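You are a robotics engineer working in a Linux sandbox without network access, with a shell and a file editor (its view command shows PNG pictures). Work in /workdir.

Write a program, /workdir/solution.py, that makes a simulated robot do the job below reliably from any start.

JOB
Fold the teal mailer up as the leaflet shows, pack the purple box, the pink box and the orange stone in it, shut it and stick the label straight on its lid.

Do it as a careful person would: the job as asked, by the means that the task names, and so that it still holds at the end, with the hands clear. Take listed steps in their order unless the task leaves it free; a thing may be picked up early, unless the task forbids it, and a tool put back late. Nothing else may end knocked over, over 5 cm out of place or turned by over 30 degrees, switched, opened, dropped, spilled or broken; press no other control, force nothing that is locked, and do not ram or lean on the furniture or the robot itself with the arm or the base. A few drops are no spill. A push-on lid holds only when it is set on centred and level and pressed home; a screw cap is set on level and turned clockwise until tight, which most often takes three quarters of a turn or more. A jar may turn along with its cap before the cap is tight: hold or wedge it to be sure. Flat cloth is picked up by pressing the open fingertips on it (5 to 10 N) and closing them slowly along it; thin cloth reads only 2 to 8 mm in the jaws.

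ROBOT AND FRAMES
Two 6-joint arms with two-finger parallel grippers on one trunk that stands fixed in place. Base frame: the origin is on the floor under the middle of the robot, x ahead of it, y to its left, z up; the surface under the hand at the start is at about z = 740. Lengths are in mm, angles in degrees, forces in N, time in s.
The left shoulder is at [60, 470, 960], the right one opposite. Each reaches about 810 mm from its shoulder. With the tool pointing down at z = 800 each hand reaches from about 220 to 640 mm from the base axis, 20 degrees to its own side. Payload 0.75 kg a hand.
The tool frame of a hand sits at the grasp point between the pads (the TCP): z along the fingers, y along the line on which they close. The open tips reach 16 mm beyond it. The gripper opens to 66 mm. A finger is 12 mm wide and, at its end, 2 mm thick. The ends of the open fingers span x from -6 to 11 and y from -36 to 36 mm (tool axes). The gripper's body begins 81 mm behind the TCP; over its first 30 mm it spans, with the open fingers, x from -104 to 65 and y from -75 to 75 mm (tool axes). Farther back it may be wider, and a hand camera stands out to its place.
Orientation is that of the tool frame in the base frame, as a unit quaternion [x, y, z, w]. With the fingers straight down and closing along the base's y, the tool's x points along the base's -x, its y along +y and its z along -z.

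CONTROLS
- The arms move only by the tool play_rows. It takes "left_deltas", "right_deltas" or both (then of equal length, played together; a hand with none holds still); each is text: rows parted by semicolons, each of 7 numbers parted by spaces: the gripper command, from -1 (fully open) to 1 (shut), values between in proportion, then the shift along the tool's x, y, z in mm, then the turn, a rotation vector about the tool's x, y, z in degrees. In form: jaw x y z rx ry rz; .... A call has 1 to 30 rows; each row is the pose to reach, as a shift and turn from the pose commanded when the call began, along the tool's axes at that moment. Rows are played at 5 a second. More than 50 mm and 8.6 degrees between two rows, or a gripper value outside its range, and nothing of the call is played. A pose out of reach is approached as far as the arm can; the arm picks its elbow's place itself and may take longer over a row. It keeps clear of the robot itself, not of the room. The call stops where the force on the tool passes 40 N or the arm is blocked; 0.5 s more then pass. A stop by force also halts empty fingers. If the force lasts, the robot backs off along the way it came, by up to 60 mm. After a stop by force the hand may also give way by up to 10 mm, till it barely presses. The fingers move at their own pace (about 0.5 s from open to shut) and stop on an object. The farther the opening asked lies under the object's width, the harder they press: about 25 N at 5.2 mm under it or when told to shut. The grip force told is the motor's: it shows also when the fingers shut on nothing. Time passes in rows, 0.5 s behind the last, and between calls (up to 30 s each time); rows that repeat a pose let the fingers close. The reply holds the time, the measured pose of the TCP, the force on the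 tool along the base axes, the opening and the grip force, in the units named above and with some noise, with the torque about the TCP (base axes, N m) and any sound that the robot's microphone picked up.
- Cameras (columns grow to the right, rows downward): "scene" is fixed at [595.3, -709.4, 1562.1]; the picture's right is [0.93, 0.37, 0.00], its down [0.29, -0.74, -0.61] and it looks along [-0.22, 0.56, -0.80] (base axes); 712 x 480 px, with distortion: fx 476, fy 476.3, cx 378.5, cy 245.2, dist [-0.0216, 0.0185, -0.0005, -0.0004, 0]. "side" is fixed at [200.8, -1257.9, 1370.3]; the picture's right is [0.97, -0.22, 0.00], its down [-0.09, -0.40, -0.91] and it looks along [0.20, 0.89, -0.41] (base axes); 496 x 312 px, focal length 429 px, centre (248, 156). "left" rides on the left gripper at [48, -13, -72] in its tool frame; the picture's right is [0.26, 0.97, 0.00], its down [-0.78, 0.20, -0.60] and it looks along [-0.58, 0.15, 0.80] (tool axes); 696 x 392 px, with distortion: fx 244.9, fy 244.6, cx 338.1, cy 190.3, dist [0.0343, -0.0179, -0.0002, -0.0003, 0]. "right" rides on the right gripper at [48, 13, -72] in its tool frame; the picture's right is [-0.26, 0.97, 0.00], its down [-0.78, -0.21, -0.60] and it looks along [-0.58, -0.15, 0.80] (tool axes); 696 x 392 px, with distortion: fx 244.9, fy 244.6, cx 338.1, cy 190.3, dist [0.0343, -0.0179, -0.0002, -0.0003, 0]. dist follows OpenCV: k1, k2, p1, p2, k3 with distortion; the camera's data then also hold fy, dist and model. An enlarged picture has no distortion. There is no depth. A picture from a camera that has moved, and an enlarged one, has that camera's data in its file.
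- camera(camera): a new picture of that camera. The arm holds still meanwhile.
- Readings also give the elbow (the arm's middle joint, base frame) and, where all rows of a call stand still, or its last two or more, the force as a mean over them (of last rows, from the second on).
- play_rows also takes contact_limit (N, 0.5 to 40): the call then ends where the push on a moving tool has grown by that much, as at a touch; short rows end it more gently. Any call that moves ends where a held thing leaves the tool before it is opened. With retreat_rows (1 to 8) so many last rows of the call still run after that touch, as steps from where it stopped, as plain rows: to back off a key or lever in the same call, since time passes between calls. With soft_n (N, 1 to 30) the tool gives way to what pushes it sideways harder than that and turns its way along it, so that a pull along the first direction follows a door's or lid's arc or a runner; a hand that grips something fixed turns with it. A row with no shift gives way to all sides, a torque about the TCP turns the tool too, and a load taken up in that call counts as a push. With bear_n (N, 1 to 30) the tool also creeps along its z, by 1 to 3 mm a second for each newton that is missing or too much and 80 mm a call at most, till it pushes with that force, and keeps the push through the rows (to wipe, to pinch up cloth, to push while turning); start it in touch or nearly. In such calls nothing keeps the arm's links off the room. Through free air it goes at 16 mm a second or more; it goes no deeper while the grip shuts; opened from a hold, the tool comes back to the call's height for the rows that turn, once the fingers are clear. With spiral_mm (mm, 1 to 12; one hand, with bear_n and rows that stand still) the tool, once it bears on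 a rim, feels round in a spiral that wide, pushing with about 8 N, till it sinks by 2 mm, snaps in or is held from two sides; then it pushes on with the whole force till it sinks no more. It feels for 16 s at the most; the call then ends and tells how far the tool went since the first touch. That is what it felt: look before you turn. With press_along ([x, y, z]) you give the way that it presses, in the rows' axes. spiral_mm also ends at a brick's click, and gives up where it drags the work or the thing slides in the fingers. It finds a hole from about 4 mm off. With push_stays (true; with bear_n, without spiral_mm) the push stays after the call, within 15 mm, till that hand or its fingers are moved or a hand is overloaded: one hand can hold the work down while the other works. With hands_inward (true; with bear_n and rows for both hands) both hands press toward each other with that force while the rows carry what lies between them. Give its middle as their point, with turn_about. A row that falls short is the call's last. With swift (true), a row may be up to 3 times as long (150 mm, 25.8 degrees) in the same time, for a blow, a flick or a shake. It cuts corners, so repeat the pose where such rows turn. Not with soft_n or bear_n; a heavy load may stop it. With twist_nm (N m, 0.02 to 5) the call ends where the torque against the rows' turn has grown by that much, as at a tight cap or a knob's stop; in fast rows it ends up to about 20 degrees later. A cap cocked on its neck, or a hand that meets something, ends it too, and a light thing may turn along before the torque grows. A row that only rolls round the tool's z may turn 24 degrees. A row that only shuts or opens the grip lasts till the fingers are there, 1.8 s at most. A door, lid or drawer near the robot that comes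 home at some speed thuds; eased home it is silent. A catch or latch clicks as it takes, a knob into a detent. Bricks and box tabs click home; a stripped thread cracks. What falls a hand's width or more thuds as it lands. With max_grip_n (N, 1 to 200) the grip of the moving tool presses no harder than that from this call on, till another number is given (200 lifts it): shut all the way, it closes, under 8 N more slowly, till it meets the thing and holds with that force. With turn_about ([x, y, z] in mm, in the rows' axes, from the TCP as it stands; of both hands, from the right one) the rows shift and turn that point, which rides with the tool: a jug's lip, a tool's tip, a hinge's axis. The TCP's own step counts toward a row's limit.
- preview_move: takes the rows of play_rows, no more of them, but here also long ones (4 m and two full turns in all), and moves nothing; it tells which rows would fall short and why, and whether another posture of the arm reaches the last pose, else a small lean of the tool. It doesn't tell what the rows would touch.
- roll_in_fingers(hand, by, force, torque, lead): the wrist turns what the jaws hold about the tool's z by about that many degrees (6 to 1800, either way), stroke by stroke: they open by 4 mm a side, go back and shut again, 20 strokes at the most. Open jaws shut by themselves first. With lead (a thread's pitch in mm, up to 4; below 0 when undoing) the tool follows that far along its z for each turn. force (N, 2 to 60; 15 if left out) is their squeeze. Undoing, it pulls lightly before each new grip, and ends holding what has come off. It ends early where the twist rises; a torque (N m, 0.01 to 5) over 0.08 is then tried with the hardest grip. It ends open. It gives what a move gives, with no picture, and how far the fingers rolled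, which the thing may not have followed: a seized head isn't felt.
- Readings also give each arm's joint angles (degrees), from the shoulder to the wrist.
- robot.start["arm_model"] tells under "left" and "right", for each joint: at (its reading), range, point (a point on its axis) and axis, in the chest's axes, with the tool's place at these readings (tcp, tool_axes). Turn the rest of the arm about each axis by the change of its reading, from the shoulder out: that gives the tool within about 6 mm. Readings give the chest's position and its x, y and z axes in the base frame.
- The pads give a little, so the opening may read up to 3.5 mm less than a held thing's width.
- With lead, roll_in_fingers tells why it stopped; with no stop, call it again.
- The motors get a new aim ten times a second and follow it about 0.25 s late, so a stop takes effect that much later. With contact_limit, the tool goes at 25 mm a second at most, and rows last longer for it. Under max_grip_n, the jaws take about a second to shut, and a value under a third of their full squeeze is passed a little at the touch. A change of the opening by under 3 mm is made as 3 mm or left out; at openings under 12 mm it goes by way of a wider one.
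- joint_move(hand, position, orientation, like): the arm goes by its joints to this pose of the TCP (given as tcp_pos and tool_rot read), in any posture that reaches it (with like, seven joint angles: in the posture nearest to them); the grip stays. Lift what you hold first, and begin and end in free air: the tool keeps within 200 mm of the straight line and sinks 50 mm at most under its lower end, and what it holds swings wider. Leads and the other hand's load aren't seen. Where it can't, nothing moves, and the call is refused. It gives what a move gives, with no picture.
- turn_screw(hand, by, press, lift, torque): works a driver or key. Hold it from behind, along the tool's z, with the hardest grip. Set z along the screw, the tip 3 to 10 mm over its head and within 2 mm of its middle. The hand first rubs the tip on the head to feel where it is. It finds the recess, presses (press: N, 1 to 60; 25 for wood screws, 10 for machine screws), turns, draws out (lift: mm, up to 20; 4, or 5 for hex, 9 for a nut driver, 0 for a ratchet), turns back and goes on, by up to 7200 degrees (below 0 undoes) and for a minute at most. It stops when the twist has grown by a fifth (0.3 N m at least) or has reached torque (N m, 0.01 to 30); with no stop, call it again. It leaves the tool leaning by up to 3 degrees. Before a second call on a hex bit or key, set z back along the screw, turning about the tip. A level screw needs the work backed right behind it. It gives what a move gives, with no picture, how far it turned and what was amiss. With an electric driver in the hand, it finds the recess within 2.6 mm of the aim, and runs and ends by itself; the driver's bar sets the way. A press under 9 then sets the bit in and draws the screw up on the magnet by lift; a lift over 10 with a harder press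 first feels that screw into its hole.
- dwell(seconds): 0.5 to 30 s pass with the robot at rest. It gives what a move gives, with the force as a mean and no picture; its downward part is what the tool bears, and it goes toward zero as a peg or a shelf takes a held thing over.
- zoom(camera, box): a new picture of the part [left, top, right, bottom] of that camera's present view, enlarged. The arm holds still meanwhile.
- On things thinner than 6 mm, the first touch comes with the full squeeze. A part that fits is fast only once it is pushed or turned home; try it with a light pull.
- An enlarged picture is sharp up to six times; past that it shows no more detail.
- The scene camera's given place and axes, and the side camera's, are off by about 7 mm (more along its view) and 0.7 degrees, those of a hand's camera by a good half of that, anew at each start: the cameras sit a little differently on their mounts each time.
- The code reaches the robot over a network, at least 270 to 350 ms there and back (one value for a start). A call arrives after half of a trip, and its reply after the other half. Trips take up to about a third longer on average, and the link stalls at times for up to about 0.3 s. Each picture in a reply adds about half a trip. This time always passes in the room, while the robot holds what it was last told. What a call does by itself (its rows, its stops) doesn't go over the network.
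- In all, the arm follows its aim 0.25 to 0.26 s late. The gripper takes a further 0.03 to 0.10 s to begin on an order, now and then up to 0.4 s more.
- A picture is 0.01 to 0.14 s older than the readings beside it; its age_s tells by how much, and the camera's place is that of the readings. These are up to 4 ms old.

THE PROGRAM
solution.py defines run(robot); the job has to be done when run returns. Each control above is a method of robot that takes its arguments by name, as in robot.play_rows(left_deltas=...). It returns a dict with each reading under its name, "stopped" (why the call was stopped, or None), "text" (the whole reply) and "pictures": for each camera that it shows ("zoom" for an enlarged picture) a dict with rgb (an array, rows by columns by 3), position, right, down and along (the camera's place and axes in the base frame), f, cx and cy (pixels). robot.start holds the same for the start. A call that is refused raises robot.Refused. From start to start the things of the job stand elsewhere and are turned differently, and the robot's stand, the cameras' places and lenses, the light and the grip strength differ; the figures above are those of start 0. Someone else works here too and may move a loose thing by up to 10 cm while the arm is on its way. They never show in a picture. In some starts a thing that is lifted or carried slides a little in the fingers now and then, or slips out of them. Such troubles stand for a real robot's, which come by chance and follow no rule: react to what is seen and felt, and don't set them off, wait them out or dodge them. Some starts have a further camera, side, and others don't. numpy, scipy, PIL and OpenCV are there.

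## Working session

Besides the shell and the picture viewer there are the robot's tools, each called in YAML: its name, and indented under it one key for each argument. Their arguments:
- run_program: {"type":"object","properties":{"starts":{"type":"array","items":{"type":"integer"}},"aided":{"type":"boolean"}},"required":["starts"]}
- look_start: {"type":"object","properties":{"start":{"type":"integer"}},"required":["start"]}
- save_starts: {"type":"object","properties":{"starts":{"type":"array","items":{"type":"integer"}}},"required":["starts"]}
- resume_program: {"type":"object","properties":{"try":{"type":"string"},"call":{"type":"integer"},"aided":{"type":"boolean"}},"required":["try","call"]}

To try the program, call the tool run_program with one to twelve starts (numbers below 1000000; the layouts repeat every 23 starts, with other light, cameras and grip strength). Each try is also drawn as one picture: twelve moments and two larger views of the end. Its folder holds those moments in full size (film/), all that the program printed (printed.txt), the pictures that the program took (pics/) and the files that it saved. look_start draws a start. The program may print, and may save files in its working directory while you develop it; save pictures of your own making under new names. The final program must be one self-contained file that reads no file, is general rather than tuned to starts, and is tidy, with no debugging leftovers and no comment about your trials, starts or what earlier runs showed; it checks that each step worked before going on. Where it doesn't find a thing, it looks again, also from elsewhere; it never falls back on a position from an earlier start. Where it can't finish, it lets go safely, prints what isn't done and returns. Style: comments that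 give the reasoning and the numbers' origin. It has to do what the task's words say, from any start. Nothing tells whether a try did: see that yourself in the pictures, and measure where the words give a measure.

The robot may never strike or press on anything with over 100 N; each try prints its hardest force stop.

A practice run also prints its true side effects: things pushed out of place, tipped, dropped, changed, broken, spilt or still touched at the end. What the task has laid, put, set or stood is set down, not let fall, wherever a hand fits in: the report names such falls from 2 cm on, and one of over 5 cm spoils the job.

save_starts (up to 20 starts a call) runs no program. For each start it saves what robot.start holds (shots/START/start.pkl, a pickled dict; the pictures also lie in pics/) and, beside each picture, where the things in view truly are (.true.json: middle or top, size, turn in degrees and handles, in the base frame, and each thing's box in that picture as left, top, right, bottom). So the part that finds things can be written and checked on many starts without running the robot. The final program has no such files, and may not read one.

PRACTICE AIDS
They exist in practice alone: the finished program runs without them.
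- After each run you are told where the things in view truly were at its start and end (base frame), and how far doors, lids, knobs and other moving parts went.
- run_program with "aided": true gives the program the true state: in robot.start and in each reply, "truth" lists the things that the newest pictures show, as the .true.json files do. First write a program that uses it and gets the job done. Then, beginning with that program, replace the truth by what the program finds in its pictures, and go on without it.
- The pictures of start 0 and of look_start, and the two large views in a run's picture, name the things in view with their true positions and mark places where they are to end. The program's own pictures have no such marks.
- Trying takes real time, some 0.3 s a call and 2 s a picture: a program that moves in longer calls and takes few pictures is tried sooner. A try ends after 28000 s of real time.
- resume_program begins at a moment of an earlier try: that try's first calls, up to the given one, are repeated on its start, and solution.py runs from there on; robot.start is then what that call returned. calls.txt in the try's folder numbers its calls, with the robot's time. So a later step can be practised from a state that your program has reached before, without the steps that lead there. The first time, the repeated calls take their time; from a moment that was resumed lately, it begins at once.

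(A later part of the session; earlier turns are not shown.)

```bash
cd /workdir; cat src/f_goods.py src/g_carry.py
```

```text
# ---------------------------------------------------------------- moving the goods

WORKPLACE = Mailer(385, 30, -90)         # where both arms reach all parts of the blank best
GRIPS = {"orange stone": 20, "pink box": 10, "purple box": 10}       # N; the boxes are light cartons


def side_of(thing):
    return SIDES[int(thing.middle[1] < 0)]


def as_met(mailer, name):
    """The mailer as the hand has to reckon with it. With the long box the hand fits between brim and lid only just, but both give."""
    return mailer.folded({"front": 83, "lid": -6}) if name == "purple box" and mailer.locked() else mailer


def in_tray(thing, mailer):
    return mailer.locked() and (np.abs(mailer.local(thing.middle)[:2]) < (HALF_X, HALF_Y)).all()


def carry_ways(thing, berth, mailer):
    """Ways to take a thing across its width and lay it in its berth.

    In the tray the hand may be tipped away from the lid. The long box then rests on an edge, 14 mm before its middle."""
    length, width, height = thing.size
    spares, firsts = ((8,), range(0, 29, 4)) if in_tray(thing, mailer) else ((26, 14), (0,))
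    lasts = (0, 17) if in_tray(berth, mailer) else (0,)
    for slant, lean, roll, along in itertools.product((0, -10, 10, -20, 20, -30, 30), (0, -8, 8), (0, 180), (0, -0.2, 0.2)):
        grip = leaning(vec(0, 1, 0), lean, slant, roll)
        spot = vec(along * length, 0, 5.5 + low_corner(grip, width / 2) - height / 2)
        for spare, end, first, last in itertools.product(spares, (0, 180), firsts, lasts):
            P, Q = turned(mailer.axes[:, 0] * first), turned(mailer.axes[:, 0] * last) @ berth.axes @ about_z(end)
            take = (thing.middle + UP * 7 * sind(first) + P @ thing.axes @ spot, P @ thing.axes @ grip, jaw_for(width + spare))
            lay = (berth.middle + UP * 14 * sind(last) + Q @ spot, Q @ grip, jaw_for(width + 6))
            cost = abs(slant) / 8 + 2.5 * abs(lean) + 25 * abs(along) + (26 - spare) / 3 + (first + last) / 2
            yield cost, [(take[0] + 70 * P @ UP, *take[1:]), take, backed(lay, 78), lay]


class Porter(Surveyor):
    def on_table(self, points):
        """How far the points stay from the table's edges."""
        near, far = self.table
        return min((points[..., :2] - near).min(), (far - points[..., :2]).min())

    def recognise(self, view, name):
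        """Note where this picture shows one of the goods, near its last place. Returns how far it was off, or None."""
        old = self.things[name]
        thing, score = find_goods([view], name, region(old.middle, 130), old.middle[2] - old.size[2] / 2)
        if score > FOUND:
            self.things[name] = thing
            return np.linalg.norm(thing.middle - old.middle) + abs(wrap(thing.yaw - old.yaw, 180))

    def spot(self, name):
        """Look at one of the goods from near by, and all over the table if it has gone from there."""
        middle, side = self.things[name].middle, side_of(self.things[name])
        self.park(other_side(side))
        if self.recognise(self.peer(side, middle, 260, 15), name) is None:
            thing, score = find_goods(self.overlook(420), name)
            if score < FOUND:
                raise Trouble(f"the {name} is nowhere to be seen")
            self.things[name] = thing

    def plan_shift(self, name, berth, start=None):
        return self.either(carry_ways(start or self.things[name], berth, self.mailer), [name], as_met(self.mailer, name), 10)

    def shift(self, name, berth):
        """Pick one of the goods up and set it down in the berth."""
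        # It may be moved while the hand is on its way, so the last look is from right above it.
        for count in range(5):
            _, side, stations = self.plan_shift(name, berth)
            if stations is None:
                self.shove(name)
                continue
            self.approach(side, stations)
            off = self.recognise(self.look(side), name)
            if off is None and count < 3:        # after that it is the fingers that hide it
                self.spot(name)
            elif off is None or off < 12:
                break
        else:
            raise Trouble(f"the hands get no hold of the {name}")
        arm, thing = self.arms[side], self.things[name]
        ways = [(cost + np.linalg.norm(turn_of(way[1][1].T @ stations[1][1])) / 4, way) for cost, way in carry_ways(thing, berth, self.mailer)]
        above, take, over, lay = self.best(side, ways, self.around(side, [name], [as_met(self.mailer, name)], []), 10)[1] or stations
        self.travel(side, above)
        self.go(side, [((2 * take[0] + above[0]) / 3, take[1])], settle=True)
        self.go(side, [take], step=8)
        self.go(side, [take[:2] + (SHUT,)] * 6, max_grip_n=GRIPS[name])
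        if not 10 < arm.opening < thing.size[1] + 8:
            raise Trouble(f"the {name} is not in the jaws")
        self.load = block((thing.middle - take[0]) @ take[1], take[1].T @ thing.axes, thing.size)
        del self.things[name]
        try:
            self.go(side, [above[:2] + (SHUT,)], step=15)
            self.travel(side, over[:2] + (SHUT,))
            self.go(side, [backed(lay, 25, SHUT)], step=15, settle=True)
            if arm.opening < 10:
                raise Trouble(f"the {name} has slipped out of the jaws")
        except Trouble:
            self.things[name] = Thing((*arm.tip()[0][:2], TABLE + thing.size[2] / 2), thing.yaw, thing.size)
            raise
        self.load, self.things[name] = None, berth
        self.go(side, [lay[:2], arm.pushing(lay[:2], -2 * UP)], step=6, free=False)
        self.go(side, [lay] * 3 + [over], step=15, max_grip_n=200)

    def shift_to_best(self, name, plans):
        """Of costs and berths. Returns whether any can be reached."""
        cost, berth = cheapest(plans)[:2]
        if np.isfinite(cost):
            self.shift(name, berth)
        return np.isfinite(cost)

    def room_round(self, name, thing):
        """The gap, seen from above, between a thing at this place and all else."""
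        points = np.vstack([other.solid.points for n, other in self.things.items() if n != name] + [card_points(self.mailer)])
        return min(thing.gap(points), thing.solid.points[:, 0].min() - 175)

    def shove_ways(self, name):
        """Ways to push a thing out of a tight spot with two fingertips, towards the middle of the table."""
        thing, middle = self.things[name], WORKPLACE.at(0, 0, 0)
        for k, s, distance in itertools.product((0, 1), (1, -1), range(40, 200, 30)):
            way = s * thing.axes[:, k]
            rooms = [self.room_round(name, Thing(thing.middle + way * d, thing.yaw, thing.size)) for d in range(10, distance + 1, 10)]
            gain = np.linalg.norm(thing.middle - middle) - np.linalg.norm(thing.middle + way * distance - middle)
            if gain > -15 and min(rooms) > min(0, self.room_round(name, thing) - 4) and self.on_table(thing.middle + way * distance) > 30:
                for slant, lean, roll in itertools.product((0, -15, 15, -30, 30), (0, -8, 8), (0, 90, 180, 270)):
                    R = leaning(cross(UP, way), lean, slant, roll)
                    start = thing.middle - way * (thing.size[k] / 2 + 14) + UP * (5 + low_corner(R, 10) - thing.size[2] / 2)
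                    shifts = (70 * UP, 0, way * (distance + 9), way * distance, way * distance + 70 * UP)
                    yield (abs(slant) / 8 + abs(lean) / 2 + distance / 10 - gain / 5 - 2 * min(rooms[-1], 60),
                           [(start + shift, R, SHUT if roll % 180 else jaw_for(16)) for shift in shifts])

    def shove(self, name):
        _, side, stations = self.either(self.shove_ways(name), [name], wanted=10)
        if stations is None or in_tray(self.things[name], self.mailer):
            raise Trouble(f"the hands have no room at the {name}")
        self.approach(side, stations)
        self.go(side, stations[1:], step=12, free=False)
        thing = self.things[name]
        self.things[name] = Thing(thing.middle + stations[3][0] - stations[1][0], thing.yaw, thing.size)
        self.spot(name)

    def put_aside(self, name, points, onward=None):
        """Move one of the goods clear of these points and of all later work, to where it can be taken on to its onward berth.

        Returns whether there was such a place."""
        self.spot(name)
        for _ in range(3):
            if self.plan_shift(name, self.things[name])[2]:
                break
            self.shove(name)
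        thing, (near, far), workplace, berths = self.things[name], self.table, card_points(WORKPLACE), []
        arms = [arm for arm in self.arms.values() if np.linalg.norm(thing.middle - arm.points[1]) < 690 or arm.side == side_of(thing)]
        for x, y, yaw in itertools.product(np.arange(near[0] + 35, 720, 25), np.arange(near[1] + 30, far[1] - 29, 25), (0, 90)):
            berth = Thing((x, y, TABLE + thing.size[2] / 2), yaw, thing.size)
            within_reach = any(np.linalg.norm(berth.middle - arm.points[1]) < 690 for arm in arms)
            if within_reach and berth.gap(points) > 22 and self.on_table(berth.solid.points) > 10 and self.room_round(name, berth) > 20:
                merit = (min(berth.gap(workplace), 100) + min(berth.gap(points), 70) + 2 * min(self.room_round(name, berth), 50)
                         + min(self.on_table(berth.solid.points), 30))
                berths.append((np.linalg.norm(berth.middle - thing.middle) / 10 - merit, berth))
        # A hold that is tight where the thing lies is so for every berth. Best is the first place that is easy too.
        here, found = self.plan_shift(name, thing)[0], []
        for _, berth in sorted(berths, key=lambda b: b[0])[:100]:
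            there, away = self.plan_shift(name, berth)[0] - here, self.plan_shift(name, onward or berth, berth)[0]
            found.append((max(0, there - 15) + max(0, away - (40 if onward else 10)), berth))
            if found[-1][0] == 0:
                break
        return self.shift_to_best(name, found)

    def fetch(self):
        """Bring goods out of tight spots, as the upright lid will make them harder still to get at."""
        for name in GOODS:
            if self.plan_shift(name, self.things[name])[0] > 12:
                self.put_aside(name, card_points(self.mailer))

    def hand_over(self, name):
        """Lay one of the goods on flat card, from where the other hand can take it to its half of the table. Returns whether it can."""
        thing, side, plans = self.things[name], other_side(side_of(self.things[name])), []
        for (panel, x, y), yaw in itertools.product((("back", 0, 162), ("outer L", -153, 0), ("outer R", 153, 0)), range(0, 180, 45)):
            if self.mailer.angles[panel] < 5:
                berth = Thing(self.mailer.at(x, y, CARD + thing.size[2] / 2), yaw, thing.size)
                away = self.best(side, carry_ways(berth, berth, self.mailer), self.around(side, [name], others=[]), 10)[0]
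                plans.append((self.plan_shift(name, berth)[0] + away, berth))
        return self.shift_to_best(name, plans)

    def clear(self, points):
        """Put aside the goods that lie on the table within 20 mm of these points."""
        points = points[points[:, 2] < TABLE + 45]
        for name in GOODS:
            if len(points) and name in self.things and self.things[name].gap(points) < 20:
                if not (self.put_aside(name, points) or (self.hand_over(name) and self.put_aside(name, points))):
                    raise Trouble(f"there is no room to put the {name} aside")


# ---------------------------------------------------------------- holding and moving the mailer

TAG_OF = {"left": "L", "right": "R"}
PIVOT = vec(0, 55, 0)        # the middle of the flat blank


def carried(station, name, before, after):
    """The station of a hand that holds this panel, once the mailer has moved or folded."""
    (R, t), (Q, u) = before.frames()[name], after.frames()[name]
    return u + Q @ R.T @ (station[0] - t), Q @ R.T @ station[1], SHUT


def pinch_ways(mailer, name):
    """Ways to take an upright panel from above, 18 mm under its top edge, with the pads in its plane."""
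    Q = mailer.frames()[name][0]
    normal, down = Q[:, 2], -Q @ PANELS[name][2]
    spots = [(x, -92) for x in (-60, -28, 28, 60)] if name == "front" else [(TAGS[name[-1]] * 122, 80)]
    for spot, slant, roll in itertools.product(spots, (0, -15, 15, -30, 30), (0, 180)):
        station = (mailer.on(name, *spot), turned(normal * slant) @ tool_axes(down, normal) @ about_z(roll), jaw_for(40))
        yield abs(slant) / 8, [backed(station, 55), station]


def wall_ways(mailer, tag):
    """Ways to take a finished side wall from above."""
    s = TAGS[tag]
    for along, slant, roll in itertools.product((-10, -25), (16, 8, 24), (0, 180)):
        station = (mailer.at(s * 90, along, 36), leaning(s * mailer.axes[:, 0], 0, s * slant, roll), jaw_for(40))
        yield abs(slant - 16) / 4 + abs(along) / 10, [backed(station, 55), station]


def handles(mailer):
    """What the mailer can be pulled along by: the panels that the hand touches there, and the ways to take hold."""
    if mailer.angles["lid"] > 45:
        return []
    walls = [(side_panels(tag), wall_ways(mailer, tag)) for tag in mailer.locked()]
    return walls or [([name], pinch_ways(mailer, name)) for name in ("front", "back ear L", "back ear R") if mailer.angles[name] > 55]


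def routes(start, goal):
    """Ways to slide the mailer, shortest first: straight, or by way of a spot where it turns. Yields the mailer at every 15 mm."""
    first, last, turn = start.at(*PIVOT)[:2], goal.at(*PIVOT)[:2], wrap(goal.yaw - start.yaw)
    found = []
    for swing in (turn, turn - 360 * np.sign(turn)):
        found.append([(*first, 0), (*last, swing)])
        for x, y, early, late in itertools.product(range(380, 540, 30), range(-120, 300, 30), (0, 0.3), (1, 0.7)):
            found.append([(*first, 0), (x, y, early * swing), (x, y, late * swing), (*last, swing)])

    def lengths(corners):
        return np.linalg.norm(np.diff(corners, axis=0) * (1, 1, 3), axis=1)      # a degree moves the blank's rim by some 3 mm

    for corners in sorted(found, key=lambda corners: lengths(corners).sum()):
        marks = np.r_[0, np.cumsum(lengths(corners) + 1e-6)]
        places = np.column_stack([np.interp(np.linspace(0, marks[-1], int(marks[-1] / 15) + 2), marks, c) for c in np.transpose(corners)])
        yield [start.copy(x=x - dx, y=y - dy, yaw=start.yaw + swing) for x, y, swing in places for dx, dy, _ in [about_z(start.yaw + swing) @ PIVOT]]


class Mover(Porter):
    def take_hold(self, side, above, station, thickest=6):
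        """Pinch card. One layer reads about 2 mm in the jaws, a finished side wall 9."""
        self.travel(side, above)
        self.go(side, [station], step=15, settle=True)
        self.go(side, [station[:2] + (SHUT,)] * 4, max_grip_n=200)
        if not 1.0 < self.arms[side].opening < thickest:
            raise Trouble(f"the {side} hand has not got hold of the card")

    def bear_down(self, side, force):
        """The arms give 4 mm for each newton sideways, so a hand holds the mailer by pressing it on the table."""
        arm = self.arms[side]
        self.go(side, [arm.pushing(arm.tip() + (arm.jaw,), -force * UP)], step=5, free=False)

    def let_go(self, side, distance=55, opening=40):
        station = self.arms[side].tip() + (SHUT,)
        self.go(side, [station] + [backed(station, 0, jaw_for(opening))] * 2 + [backed(station, distance, jaw_for(opening))], step=20)

    def press(self, side, stations, force=-15 * UP):
        above, station = stations
        self.travel(side, above)
        self.go(side, [raised(station, 8)])
        self.go(side, [station, self.arms[side].pushing(station, force)], step=4, free=False)

    def lift_off(self, side):
        tip, R = self.arms[side].tip()
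        self.go(side, [(tip, R), (tip + UP * 80, R)], free=False)

    def leeway(self, mailer):
        """How far the mailer stays from what must not be moved, and from tipping off the table."""
        points = card_points(mailer)
        fixed = [thing.solid.distance(points).min() for name, thing in self.things.items() if name not in GOODS]
        return min(plate_distance(points), self.on_table(mailer.at(0, 30, 0)) - 50, *fixed)

    def free_routes(self, goal):
        ends = min(self.leeway(self.mailer), self.leeway(goal)) - 3
        for wanted in (min(25, ends), min(10, ends)):
            for route in routes(self.mailer, goal):
                if all(self.leeway(mailer) > wanted for mailer in some(route, 7) + route):
                    yield route

    def plan_leg(self, side, route):
        """The hold with which this hand gets the mailer farthest along the route."""
        start, ways = route[0], []
        for touched, holds in handles(start):
            for cost, (above, grip) in self.rank(side, holds, self.around(side, [*touched, *GOODS], others=[]), 20):
                path = [(mailer.at(*start.local(grip[0])), about_z(mailer.yaw - start.yaw) @ grip[1], SHUT) for mailer in route[1:]]
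                ways += [(cost + 8 * (len(path) - end) + 30 * (end < len(path)), [above, grip] + path[:end]) for end in range(1, len(path) + 1)]
        cost, stations = self.best(side, ways, self.around(side, [*PANELS, *GOODS], others=[]))
        return cost, side, stations

    def plan_carry(self, goal):
        """A route that the hands can cover between them, with a step to spare at each change, and its first leg."""
        for route in itertools.islice(self.free_routes(goal), 0, 200, 7):       # neighbours in that order are much alike
            legs, rest = [], route
            while len(legs) < 4:
                legs.append(cheapest(self.plan_leg(side, rest) for side in SIDES)[1:])
                steps = len(legs[-1][1] or ()) - 2
                if steps == len(rest) - 1:
                    return route, *legs[0]
                if steps < 3:
                    break
                rest = rest[steps - 1:]
        raise Trouble("the hands find no way to move the mailer")

    def carry(self, goal):
        """Slide the mailer to the goal, changing hands as often as the wrists need."""
        for _ in range(6):
            route, side, stations = self.plan_carry(goal)
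            self.clear(np.vstack([card_points(mailer) for mailer in route]))
            above, grip, *path = stations
            self.approach(side, stations)
            self.take_hold(side, above, grip, 12)
            self.go(side, [raised(station[:2], 6) for station in [grip] + path] + path[-1:], step=15, turn=5, free=False)
            self.mailer = route[len(path)]
            self.let_go(side)
            self.locate()
            if np.hypot(goal.x - self.mailer.x, goal.y - self.mailer.y) + 3 * abs(wrap(goal.yaw - self.mailer.yaw)) < 20:
                return
        raise Trouble("the mailer does not get to where it is wanted")

    def better_place(self, plan, cost):
        """A place where the plan costs so much less than here that the move is worth it, or None."""
        places = []
        for x, y, yaw in itertools.product((355, 380, 405, 430, 455), range(-90, 240, 30), (-78, -90, -102)):
            place = self.mailer.copy(x=x, y=y, yaw=yaw)
            leeway = self.leeway(place)
            if leeway > 10 and self.on_table(card_points(place, ["floor"])) > 5:
                # Off the middle, the farther arm reaches best when the lid is turned a little its way.
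                places.append((abs(x - WORKPLACE.x) / 5 + abs(y - WORKPLACE.y) / 12 + abs(yaw + 90 + y / 15) / 1.2 + max(0, 60 - leeway) / 3, place))
        found = []
        for prior, place in sorted(places, key=lambda p: p[0]):
            total = prior + plan(place)[0]
            if np.isfinite(total):
                found.append((total, place))
            if len(found) >= 8:
                break
        total, place = cheapest(found)[:2]
        return place if total + 15 < cost else None

    def staged(self, plan, purpose, easy=1000):
        """A plan's outcome, less its cost. Unless it is easy where the mailer lies, the mailer is first slid to a better place."""
        found = plan(self.mailer)
        for _ in range(2):       # it may arrive so far off that the plan is still poor
            goal = self.better_place(plan, found[0]) if found[0] > easy and handles(self.mailer) else None
            if not goal:
                break
            self.carry(goal)
            found = plan(self.mailer)
        if np.isinf(found[0]):
            raise Trouble(f"the hands have no room to {purpose}")
        return found[1:]
```

```bash
cd /workdir; sed -n 1,290p src/h_fold.py
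```

```text
# ---------------------------------------------------------------- folding the tray

# How far each crease is bent so that it springs back to where it is wanted: the ears upright, the sides
# half way up, the wings just past square. The front wall goes no farther, as its ears then meet the sides.
PEAKS = {"front": 142, "front ear": 163, "back ear": 170, "outer": 82, "wing": 172}
PROP = vec(45, 0, -89)      # the middle of the camera's housing where it faces the fingertips, from these
RAKED = 7                   # from this angle on, a fingertip gets under an edge


def peak_of(name):
    return PEAKS.get(name) or PEAKS[name[:-2]]


def rest_after(peak):
    """The angle that a crease springs back to, as measured on the ears and walls."""
    return 0.56 * (peak - 6.5)


def rest_of(name):
    """Where a panel should stand once it is creased. A side's other two creases take 10 degrees of its bend."""
    return rest_after(peak_of(name) - 10 * ("outer" in name))


def swung(mailer, name):
    """The mailer at some moments while this crease is bent."""
    return [mailer.folded({name: a}) for a in np.linspace(mailer.angles[name], peak_of(name), 8)]


def all_points(stations):
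    return np.vstack([np.vstack(hand_points(station)) for station in stations])


class Edge:
    """A free edge of the flat blank: the panel that folds, a point of its crease, the way out, and how far the edge is."""

    def __init__(self, mailer, name, along):
        _, crease, out, _ = PANELS[name]
        self.aside = abs(along) * (name == "front")
        self.length = {"front": 57.4, "outer": 121.9}.get(name.split(" ")[0], 49.5)
        self.width = 182 if name == "front" else 54
        # The angle at which a finger is set under it. A flat edge is lifted for that, so the finger can go deeper.
        self.flat = mailer.angles[name] < RAKED
        self.start = max(mailer.angles[name], np.degrees((23 if self.flat else 13) / self.length))
        self.crease, self.out = mailer.at(*(crease + along * np.abs(cross(out, UP)))), mailer.axes @ out

    def way(self, angle):
        return self.out * cosd(angle) + UP * sind(angle)

    def at(self, radius, angle, off=0.0):
        """A point off the panel's outer face."""
        return self.crease + UP * CARD / 2 + radius * self.way(angle) + (CARD / 2 + off) * self.way(angle - 90)


def edges(mailer, name):
    """Places to work on a panel's edge: the middle of an ear's straight end, both sides of the front wall's notch."""
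    return [Edge(mailer, name, along) for along in ((-65, -42, -20, 20, 42, 65) if name == "front" else (75,) if "ear" in name else (-25, 0, 25))]


def rake_stations(edge, slant, roll, tilt):
    def grip(opening, rise):
        """The outer tip on the table just beyond the edge, and the inner one this far above the card."""
        R = leaning(edge.out, np.degrees(np.arcsin((CARD + rise) / opening)), slant, roll)
        outer = edge.at(edge.length + 4.5, 0) + UP * low_corner(R)
        return outer - R[:, 1] * np.sign(R[:, 1] @ edge.out) * opening / 2, R, jaw_for(opening)

    start, tip_up = grip(66, 0.3), turned(cross(edge.out, UP) * tilt)
    closing = [grip(66 - 3.2 * k, rise) for k, rise in enumerate((-0.5, -0.9, -1.2, -1.5, -1.7, -1.9), 1)]
    tip, R, jaw = closing[3]
    return [raised(start, 45), start] + closing + [(edge.crease + tip_up @ (tip - edge.crease), tip_up @ R, jaw)]


def sweep_stations(edge, peak, R, opening):
    outward = R[:, 1] * np.sign(R[:, 1] @ edge.out)
    finger = np.degrees(np.arctan2(-R[2, 2], -R[:, 2] @ edge.out))
    lowest = TABLE + 2 + low_corner(R)

    def station(angle):
        """The edge lies on the outer finger's pad, until the panel stands steeper than the finger and its tip takes over."""
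        if angle >= finger:
            tip = edge.at(edge.length - 14, angle)
        else:
            tip = edge.at(edge.length, angle)
            tip = tip + R[:, 2] * min((tip[2] - lowest) / -R[2, 2], np.interp(angle - edge.start, [15, 45], [22 if edge.flat else 11, 14]))
        return tip - outward * opening / 2, R, jaw_for(opening)

    arc = [station(a) for a in np.linspace(edge.start, peak, int(abs(peak - edge.start) * edge.length / 500) + 2)]
    # The finger comes down 10 mm beyond where the edge would be if it lay flat.
    outside = (arc[0][0] + edge.out * (10 + opening / 2 * (outward @ -edge.out) + (edge.at(edge.length, 0) - arc[0][0]) @ edge.out),) + arc[0][1:]
    return [raised(outside, 50), outside] + arc


def sweep_ways(mailer, name):
    """A flat edge would slide off a steep finger, and the lifted blank has to fit under the other finger."""
    hands = ((38, 60, 0), (30, 66, 4)) if mailer.angles[name] < RAKED else ((30, 50, 0), (20, 66, 5))
    for edge, (lean, opening, cost), slant, roll in itertools.product(edges(mailer, name), hands, (0, -15, 15, -30, 30), (0, 180)):
        yield cost + abs(slant) / 5 + edge.aside / 6, sweep_stations(edge, peak_of(name), leaning(edge.out, lean, slant, roll), opening)


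def front_ways(mailer, angle=82):
    """Ways to hold the front wall, nearly upright: left to itself it sinks back a little each time that it is held."""
    for cost, stations in pinch_ways(mailer, "front"):
        yield cost, stations + [carried(stations[1], "front", mailer, mailer.folded({"front": angle, "floor": 0}))]


def hoisted(mailer, station, spot):
    """The station of a hand that holds the blank, once it has tipped it about the flap's end till the spot is 32 mm up."""
    hinge = mailer.at(0, 264, 0)
    Q = turned(mailer.axes[:, 0] * np.degrees(32 / (mailer.local(spot)[1] - 264)))
    return hinge + Q @ (station[0] - hinge), Q @ station[1], SHUT


def touching(mailer, name, spot, R):
    """The station at which the shut fingers, with their tips over this spot, just touch the panel's outer face."""
    Q, t = mailer.frames()[name]
    local = np.vstack([FINGER.points, FINGER.points * (1, -1, 1)]) @ R.T @ Q + (*spot, 0)
    depth = local[inside(PANELS[name][3], local[:, :2]), 2].max()
    return t + Q @ vec(*spot, -CARD / 2 - depth), R, SHUT


def ear_ways(mailer, name):
    """Ways to push an ear of the upright front wall round with the shut fingers."""
    s = TAGS[name[-1]]
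    shapes = [mailer.folded({name: a}) for a in np.linspace(mailer.angles[name] - 25, peak_of(name), 14)]
    for lean, slant, roll in itertools.product((0, 12, 24), (0, -10), range(0, 360, 45)):
        arc = [touching(shape, name, (s * 130, -80), leaning(s * mailer.axes[:, 0], lean, s * slant, roll)) for shape in shapes]
        yield lean / 3 + abs(slant) / 3, [raised(arc[0], 50)] + arc


def rising(mailer, tag):
    """The mailer at some moments while the back wall is swung up by this ear."""
    name, start = "back ear " + tag, mailer.angles["back"]
    return [mailer.folded({"floor": 0, "back": start + f * (89 - start), name: mailer.angles[name] * (1 - f) + 88 * f}) for f in np.linspace(0, 1, 11)]


def bend_ways(mailer, tag):
    """Ways to pinch a back ear near its end and swing the back wall up by it. The hand turns with the ear until that
    is over the crease. Then it need only press down, and the ear turns between the pads, 6 mm from their ends."""
    name, start, shapes = "back ear " + tag, mailer.angles["back"], rising(mailer, tag)
    lids = [card_points(shape, ["back", *branch("lid")]) for shape in (shapes[0], shapes[-1])]

    def station(shape, lean, roll):
        normal = shape.frames()[name][0][:, 2]
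        R = tool_axes(np.cross(normal, np.cross(normal, turned(mailer.axes[:, 0] * lean) @ UP)), normal) @ about_z(roll)
        return shape.on(name, TAGS[tag] * 131, 71) + 6 * R[:, 2], R, SHUT

    for first, last, roll in itertools.product(range(-30, 21, 10), (20, 25, 30, 40), (0, 180)):
        if 35 <= start + last - first <= 70 and last >= first:
            arc = [station(shape, min(first + shape.angles["back"] - start, last), roll) for shape in shapes]
            grip = backed(arc[0], 0, jaw_for(36))
            # At the end the hand leans just clear of the upright lid, and may brush the front ear.
            if min(hand_distance(grip, lids[0]), hand_distance(arc[-1], lids[1])) >= 8:
                yield abs(start + last - first - 55) / 2 + (last - 20) / 2, [backed(grip, 55), grip] + arc[1:]


def brace_ways(mailer, tag):
    """Ways to bring the half raised back wall upright such that the hand's camera ends up just outside
    the front wall's brim. That one hand then holds both walls.

    The wall first goes as far as its ears let it. There the hand leans on by 5 degrees, which lowers the camera
    past the brim, and then it eases the wall back by as much."""
    name = "back ear " + tag
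    braced = mailer.folded({"floor": 0, "back": 87.5, "front": 88, name: 88})
    stopped = braced.folded({"back": 92.5})
    brim = braced.on("front", braced.local(braced.on(name, TAGS[tag] * 106, 80))[0], -110, -CARD / 2)
    for lean in (45, 48, 43):
        R = tool_axes(mailer.axes[:, 1] * sind(lean) - UP * cosd(lean), -mailer.axes[:, 0])
        last = (brim - R @ PROP, R, SHUT)
        leant = carried(last, name, braced, stopped)
        steep = (leant[0], turned(mailer.axes[:, 0] * -5) @ leant[1], SHUT)
        arc = [carried(steep, name, stopped, shape) for shape in rising(mailer, tag)]
        grip = backed(arc[0], 0, jaw_for(36))
        yield abs(lean - 45), [backed(grip, 55), grip] + arc[1:] + [steep, leant, last]


def rock_stations(mailer, tag, slant, roll):
    """Rocking the shut jaws on a rolled side lifts its tabs over the floor and brings them over their slots."""
    s = TAGS[tag]
    return [(mailer.at(s * 90, -8, z), leaning(s * mailer.axes[:, 0], lean, s * slant, roll), SHUT) for lean, z in ((4, 20), (8, 20), (-4, 20), (-4, 10))]


def rock_ways(mailer, tag):
    for slant, roll in itertools.product((16, 10, 24, 4, 30), (0, 180)):
        stations = rock_stations(mailer, tag, slant, roll)
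        yield abs(slant - 16) / 4, [backed(stations[0], distance, jaw_for(50)) for distance in (70, 0)] + stations


def roll_stations(mailer, tag, slant, lean, roll):
    """The inner fingertip pushes the side up, over and down inside; the outer one comes down behind the wall.

    The hand keeps 8 mm in front of the middle, where the slanted fingers fit in between the walls."""
    s = TAGS[tag]
    out = s * mailer.axes[:, 0]

    def inner_tip(total, lean, depth=0):
        """The inner pad's end and the tool's axes, with the side's end folded over by total."""
        R = leaning(out, lean, s * slant)
        top = min(0.72 * total, 88)
        normal = out * cosd(total) + UP * sind(total)
        x, z = HALF_X - 7 * sind(top) - 43 * sind(total), 59.5 + 7 * cosd(top) + 43 * cosd(total)
        reach = (4.85 + 0.35 * depth) * abs(R[:, 0] @ normal) + (2.2 + 0.39 * depth) * max(0, R[:, 1] @ normal)
        return mailer.at(s * x, -8, z) + normal * (CARD / 2 + reach), R

    def station(pad, R, opening):
        return pad + R[:, 1] * opening / 2, R @ about_z(roll), jaw_for(opening)

    def to_side(pad, R, spare):
        return station(pad, R, min(66, (95 + spare - s * mailer.local(pad)[0]) / (R[:, 1] @ out)))

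    angles = np.linspace(mailer.angles["outer " + tag] - 6, 90, 6)
    if mailer.angles["top " + tag] + mailer.angles["inner " + tag] < 60:
        # At first the side's edge rides on the finger's back, 14 mm from its end.
        pad, R = inner_tip(0, lean, 14)
        pad = pad - out * 14 * sind(lean)
        stations = [station(pad + 122 * (out * cosd(a) + UP * (sind(a) - 1)), R, 20) for a in angles]
        stations += [station(*inner_tip(total, lean), opening) for total, opening in ((20, 45), (40, 66), (60, 66), (80, 66), (94, 66))]
    else:
        # A side that was rolled before stays curled. The outer finger raises it, while the inner one passes over the curl.
        edge, R = Edge(mailer, "outer " + tag, -8), leaning(out, 32, s * slant)
        stations = [station(edge.at(46, a, off) - R[:, 1] * 66, R, 66) for a, off in [(angles[0], 22), *itertools.product(angles, [2])]]
    for total, spare in ((115, 8), (130, 1), (140, 0), (152, 0), (162, 0)):
        stations.append(to_side(*inner_tip(total, np.interp(total, [130, 162], [lean, 4])), spare))
    return [raised(stations[0], 50)] + stations + rock_stations(mailer, tag, slant, roll)


def roll_ways(mailer, tag):
    for slant, lean, roll in itertools.product((16, 10, 24), (12, 4, 20), (0, 180)):
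        yield abs(slant - 16) / 4 + abs(lean - 12) / 4, roll_stations(mailer, tag, slant, lean, roll)


def rolled(mailer, tag):
    return mailer.folded({"front": 89, "back": 89, **{name: 90 for name in side_panels(tag)}})


def seat_ways(mailer, tag):
    s = TAGS[tag]
    for along, turn, slant, roll in itertools.product((-10, -20), (90, 60, 120), (8, 16), (0, 180)):
        station = (mailer.at(s * 87.5, along, 62), leaning(s * mailer.axes[:, 0], 0, s * slant, s * turn + roll), SHUT)
        yield abs(turn - 90) / 10 + slant / 8 + abs(along) / 10, [raised(station, 40), station]


class Folder(Mover):
    def __init__(self, robot):
        super().__init__(robot)
        self.seated = set()      # the sides whose tabs have been pressed home

    # ------------------------------------------------------------ creasing

    def rake_ways(self, mailer, name):
        edge, = edges(mailer, name)
        if self.on_table(edge.at(edge.length, 0)) > 14:
            for slant, roll, tilt in itertools.product((0, -10, 10, -20, 20, -30, 30), (0, 180), (38, 31)):
                yield abs(slant) * 0.8 + (38 - tilt), rake_stations(edge, slant, roll, tilt)

    def rake(self, side, name, stations):
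        """Pinch a flat ear between a fingertip at its edge and one pressing beyond its crease, and tip it up.

        Only an ear is short enough for that: on a wall the inner tip would wedge itself in the crease."""
        arm, (edge,) = self.arms[side], edges(self.mailer, name)
        _, start, *closing, end = stations
        swing = turn_of(end[1] @ closing[3][1].T)
        self.approach(side, stations)
        self.go(side, [raised(start, 7), start, arm.pushing(start, -3 * UP)], step=5, free=False)
        # The hand levels out as the jaws close, until the inner tip drags the edge against the outer one.
        # Friction alone then lifts the edge: under 10 N it slips on the pad, over that it rides off the tip.
        for station in closing:
            self.go(side, [arm.pushing(station, -19 * UP - 2.5 * edge.out)] * 2, free=False, max_grip_n=10)
            if arm.opening > 33 * (1 - station[2]) + 0.8 and self.reply[side + "_gripper_force"] > 7:
                break
        hinge = edge.crease + edge.out * (4.5 + min(edge.length - arm.opening, 0)) + UP * CARD
        turns = [turned(unit(swing) * a) for a in np.r_[0, 0, 2, np.linspace(7, np.linalg.norm(swing), 6)]]
        path = [(hinge + Q @ (station[0] - hinge), Q @ station[1], jaw_for(arm.opening - 9)) for Q in turns]
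        self.go(side, [arm.pushing(s, -19 * UP) for s in path], turn=8, free=False)
        # The inner tip stays down until the outer one has swung clear of the edge.
        leave = [arm.pushing(s[:2] + (OPEN,), -2 * UP) for s in path[:4:-1]]
        self.go(side, leave + [raised(backed(path[5], 0, OPEN), h) for h in (6, 50)], turn=8, free=False, max_grip_n=200)
        self.mailer = self.mailer.folded({name: rest_after(np.linalg.norm(swing) - 4.5)})
        self.locate(name)
        if self.mailer.angles[name] < RAKED:
            raise Trouble(f"the edge of the {name} has not come up")

    def press_ways(self, side, mailer):
        home = unit((self.arms[side].points[1] - mailer.at(0, 0, 0)) * (1, 1, 0))
        leans = [(home, 10)] + [(about_z(heading) @ home, lean) for heading in (0, -35, 35) for lean in (25, 40)]
        # The blank twists the more easily the farther out it is pressed, so its front corners are a last resort.
        spots = [(x, y, abs(x) / 5) for x in (-65, -35, 0, 35, 65) for y in (-20, 31)]
        spots += [(x, y, -y) for x in (-82, 82) for y in (-42, -75) if mailer.angles["front"] < RAKED]
        for (x, y, cost), (out, lean), roll in itertools.product(spots, leans, (0, 90, -90)):
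            station = (mailer.at(x, y, CARD + 1), leaning(out, lean, 0, roll), SHUT)
```

```bash
cd /workdir; sed -n 291,560p src/h_fold.py
```

```text
            yield cost + abs(lean - 25) / 5, [raised(station, 70), station]

    def hoist_under(self, side, stations, holder):
        """Get a finger under an edge that lies flat, while the holder lifts the blank."""
        held = self.arms[holder].tip() + (SHUT,)
        self.go(holder, [hoisted(self.mailer, held, stations[1][0])], step=12, free=False)
        self.go(side, stations[1:2], step=15)
        self.go(side, stations[2:3], step=6, free=False)
        self.go(holder, [held], step=8, free=False)
        if self.arms[holder].tip()[0][2] > held[0][2] + 8:
            raise Trouble("the blank has slid in the fingers")

    def sweep(self, side, name, stations):
        """Push a panel over with the finger that is under its edge. A crease takes about 1 N for each 60 mm of its length."""
        edge = edges(self.mailer, name)[0]
        angles = np.linspace(edge.start, peak_of(name), len(stations) - 2)
        arc = [self.arms[side].pushing(s, -edge.out * edge.width / 60) for s in stations[2:]]
        self.go(side, arc[:1], step=4, free=False)
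        self.go(side, arc[1:], step=12, free=False)
        rest = rest_of(name)
        back = [s for s, a in zip(arc, angles) if a > rest - 600 / edge.length][::-1]
        clear = (back[-1][0] + 22 * edge.way(rest),) + back[-1][1:]
        self.go(side, back[1:] + [clear, raised(clear, 40)], step=15)

    def push_round(self, side, name, stations, start):
        """Push a panel round along an arc that begins at this angle, and go back with it to where it comes to rest."""
        arc = stations[1:]
        self.go(side, arc[:1], step=15)
        self.go(side, arc[1:], step=10, free=False)
        back = [s for s, a in zip(arc, np.linspace(start, peak_of(name), len(arc))) if a > rest_of(name) - 28][::-1]
        self.go(side, back + [backed(back[-1], 50)], step=15)

    def plan_crease(self, mailer, name, side):
        """This hand bends a crease. The other pinches an upright panel, presses on the floor, or does both in turn."""
        def hoisting(holds):
            return [(cost, hold + [hoisted(mailer, hold[-1], edges(mailer, name)[0].crease)] * ("front ear" not in name)) for cost, hold in holds]

        ways, holder, shapes = list((ear_ways if "front ear" in name else sweep_ways)(mailer, name)), other_side(side), swung(mailer, name)
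        if name != "front" and mailer.angles["front"] > 55:
            cost, _, work, pinch = self.pair(side, ways, branch(name), hoisting(front_ways(mailer)), ["front"], shapes)
            return cost, side, work, pinch and pinch[:3], None
        cost, _, work, press = self.pair(side, ways, branch(name), self.press_ways(holder, mailer), [], shapes)
        if work is None or mailer.angles[name] >= RAKED:
            return cost, side, work, None, press
        more, pinch = cheapest(self.best(holder, hoisting(holds), self.around(holder, [*touched, *GOODS], [mailer], work[:3]))
                               for touched, holds in handles(mailer))[:2]
        return cost + more, side, work, pinch and pinch[:2], press

    def crease(self, name):
        """Bend a crease so far that the panel stays up."""
        if self.mailer.angles[name] > rest_of(name) - 10:
            return
        side, work, pinch, press = self.staged(lambda mailer: cheapest(self.plan_crease(mailer, name, side) for side in SIDES),
                                               f"fold the {name}", 65 if name == "front" else 50)
        holder = other_side(side)
        self.clear(all_points(work))
        self.approach(side, work)
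        if pinch:
            self.take_hold(holder, *pinch[:2])
            self.go(holder, pinch[2:], free=False)
        if pinch and "front ear" not in name:
            self.hoist_under(side, work, holder)
        if pinch and press:
            self.let_go(holder)
        if press:
            # The table's friction has to take up the push, which grows with the length of the crease.
            edge = edges(self.mailer, name)[0]
            self.press(holder, press, edge.out * edge.width / 80 - UP * (13 + edge.width / 36))
        else:
            self.bear_down(holder, 10)
        if not pinch:
            self.go(side, work[1:2], step=15, settle=True)
        if "front ear" in name:
            self.push_round(side, name, work, self.mailer.angles[name] - 25)
        else:
            self.sweep(side, name, work)
        self.mailer = self.mailer.folded({name: rest_of(name)})
        (self.lift_off if press else self.let_go)(holder)
        self.locate(name)
        if self.mailer.angles[name] < rest_of(name) - 10:
            raise Trouble(f"the {name} has not stayed up")

    def make_handle(self):
        """Fold up a back ear, by which the blank can then be lifted and pulled along."""
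        plans = []
        for name in ("back ear L", "back ear R"):
            if self.mailer.angles[name] >= RAKED:
                return self.crease(name)
            cost, side, stations = self.either(self.rake_ways(self.mailer, name), GOODS)
            plans.append((cost + min(self.plan_crease(self.mailer.folded({name: 15}), name, s)[0] for s in SIDES), side, name, stations))
        cost, side, name, stations = cheapest(plans)
        if np.isinf(cost):
            raise Trouble("the hands cannot get at either back ear")
        self.clear(all_points(stations))
        self.rake(side, name, stations)
        self.crease(name)

    # ------------------------------------------------------------ raising the back wall, rolling the sides

    def plan_bend(self, mailer, side):
        """This hand bends the back wall. The other holds the front wall, so that the blank stays where it is."""
        tag = TAG_OF[side]
        return self.pair(side, bend_ways(mailer, tag), ["front ear " + tag, *branch("back")], front_ways(mailer, 78), ["front"], rising(mailer, tag)[::-3])

    def plan_roll(self, mailer, side, others):
        tag = TAG_OF[side]
        return self.best(side, roll_ways(mailer, tag), self.around(side, [*side_panels(tag), "front", *GOODS], [mailer], others))

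    def plan_wall(self, mailer, side, ways, others):
        return self.best(side, ways(mailer, TAG_OF[side]), self.around(side, side_panels(TAG_OF[side]), [mailer], others))

    def plan_tray(self, mailer, holder):
        """This hand's bracing of both walls, with the cost of rolling both sides after that."""
        tag = TAG_OF[holder]
        total, _, work, pinch = self.pair(holder, brace_ways(mailer, tag), ["front", "front ear " + tag, *branch("back")],
                                          front_ways(mailer, 92), ["front"], rising(mailer, tag)[::3])
        mailer, held = mailer.folded({"floor": 0, "back": 88, "front": 86}), (work or [])[-1:]
        for side in (other_side(holder), holder):
            if total < np.inf:
                total += self.plan_roll(mailer, side, held)[0]
                mailer = rolled(mailer, TAG_OF[side])
                cost, stations = self.plan_wall(mailer, side, wall_ways, held)
                total, held = total + cost + self.plan_wall(mailer, side, seat_ways, held)[0], (stations or [])[-1:]
        return total, holder, work, pinch

    def take_both(self, side, work, pinch):
        """The other hand takes the front wall and bears down on it, then this one takes the back ear."""
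        helper = other_side(side)
        self.approach(side, work)
        self.take_hold(helper, *pinch[:2])
        self.go(helper, pinch[2:], free=False)
        self.bear_down(helper, 15)
        self.mailer = self.mailer.folded({"floor": 0})
        self.take_hold(side, *work[:2])

    def bend_back(self):
        """Crease the back wall, after which it stays half way up."""
        if self.mailer.angles["back"] > 30:
            return
        side, work, pinch = self.staged(lambda mailer: cheapest(self.plan_bend(mailer, side) for side in SIDES), "bend the back wall", 60)
        self.take_both(side, work, pinch)
        angles = np.linspace(self.mailer.angles["back"], 89, len(work) - 1)[1:]
        pulls, presses = np.interp(angles, [0, 20, 45, 80], [1, 2, 3, 1]), np.interp(angles, [20, 50], [1, 13])
        arc = [self.arms[side].pushing(s, -pull * self.mailer.axes[:, 1] - down * UP) for s, pull, down in zip(work[2:], pulls, presses)]
        self.go(side, arc[:4], step=5, turn=5, free=False)
        self.go(side, arc[4:] + arc[-1:] * 2, step=5, turn=5, free=False, max_grip_n=16)       # the ear has to turn between the pads
        self.let_go(side, opening=16)
        self.let_go(other_side(side))
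        self.mailer = self.mailer.folded({"back": rest_after(90)})
        self.locate("back")
        if self.mailer.angles["back"] <= 30:
            raise Trouble("the back wall has not stayed up")

    def brace(self, side, work, pinch):
        """Hold both walls upright with one hand. The back wall has to be just short of that, or the sides catch on the lid's wings."""
        arm = self.arms[side]
        self.take_both(side, work, pinch)
        # Pressing down keeps the floor on the table, and helps once the hand is in front of the crease.
        *arc, last = work[2:]
        self.go(side, [arm.pushing(s, -min(2 + 1.2 * k, 13) * UP) for k, s in enumerate(arc)], turn=4, free=False)
        self.go(side, [arm.pushing(last, -10 * UP)] * 2, turn=2, free=False)
        self.let_go(other_side(side))
        self.mailer = self.mailer.folded({"back": 88, "front": 86})
        for _ in range(4):
            self.locate("back", "front", sides=[other_side(side)])
            back, front = self.mailer.angles["back"], self.mailer.angles["front"]
            if back + front < 163:       # the front wall has missed its prop; seen end on, it is read to about 5 degrees
                break
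            if 85 < back < 90:
                return
            goal = self.mailer.folded({"back": 87, "front": back + front - 87})
            self.go(side, [carried(arm.aim(), "back", self.mailer, goal)] * 2, turn=2, free=False)
            self.mailer = goal
        raise Trouble("the walls do not stay upright")

    def on_wall(self, side, ways):
        """Stations on this hand's side wall, while the other hand stays where it is."""
        return self.plan_wall(self.mailer, side, ways, [self.station(other_side(side))])[1]

    def latch(self, side, stations):
        """Lead the fingers round a side, and rock its tabs into their slots."""
        arm = self.arms[side]
        self.travel(side, stations[0])
        self.go(side, stations[1:2], step=15)
        self.go(side, stations[2:-4], step=7, free=False)
        for _ in range(3):
            for station in stations[-4:-1]:
                self.go(side, [arm.pushing(station, -6 * UP)] * 4, turn=3, free=False, max_grip_n=200)
            if arm.opening < 11:         # three cards thick; more, and the tabs still jam on the floor
                break
        if not 6 < arm.opening < 24:
            raise Trouble(f"the {side} side has not closed over the ears")
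        # Eased, the jaws slide down the wall and drag the tabs along.
        self.go(side, [arm.pushing(stations[-1], -14 * UP)] * 4, step=3, free=False, max_grip_n=8)
        self.let_go(side)

    def roll(self, side):
        """Roll a side over the ears, unless it is there already, and press its tabs home."""
        if side in self.locked_sides():
            stations = self.on_wall(side, rock_ways)
        else:
            stations = self.plan_roll(self.mailer, side, [self.station(other_side(side))])[1]
        if stations is None:
            raise Trouble(f"the {side} hand has no room to roll the side")
        self.clicks = 0
        for _ in range(3):       # a click is not always picked up, so in the end the pictures have to tell
            if stations:
                self.latch(side, stations)
            latched = self.clicks >= 2
            # The tray may have twisted round the other hand, and the walls may lean until the tabs have caught.
            self.mailer = rolled(self.mailer, TAG_OF[side])
            self.locate(*["front", "back"] * (not latched), sides=[side])
            seat = self.on_wall(side, seat_ways)
            if seat:
                self.press(side, seat, -20 * UP)
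                self.go(side, seat[::-1], step=10, free=False)
            if latched:
                break
            stations = self.clicks < 2 and self.on_wall(side, rock_ways)
        self.mailer = rolled(self.mailer, TAG_OF[side])
        self.seated.add(side)

    def hold_wall(self, side):
        stations = self.on_wall(side, wall_ways)
        if stations is None:
            raise Trouble(f"the {side} hand has no room to hold the tray")
        self.take_hold(side, *stations, 12)
        self.bear_down(side, 10)

    def locked_sides(self):
        return [side for side in SIDES if TAG_OF[side] in self.mailer.locked()]

    def build_tray(self):
        """The back wall has to be held until one side is locked over its ear."""
        self.seated &= set(self.locked_sides())
        for side in self.locked_sides():
            if side not in self.seated:      # the work on it was broken off
                self.roll(side)
                self.park(side)
        if not self.locked_sides():
            self.bend_back()
            holder, work, pinch = self.staged(lambda mailer: cheapest(self.plan_tray(mailer, side) for side in SIDES), "raise the walls", 75)
            self.brace(holder, work, pinch)
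            self.roll(other_side(holder))
            self.hold_wall(other_side(holder))
            self.let_go(holder)
        elif len(self.locked_sides()) == 1:
            self.hold_wall(*self.locked_sides())
        else:
            return
        holder, = self.locked_sides()
        self.locate(sides=[other_side(holder)])
        self.roll(other_side(holder))
        self.let_go(holder)
        self.locate("outer L", "outer R")
        if len(self.locked_sides()) < 2:
            raise Trouble("a side has sprung open again")
```

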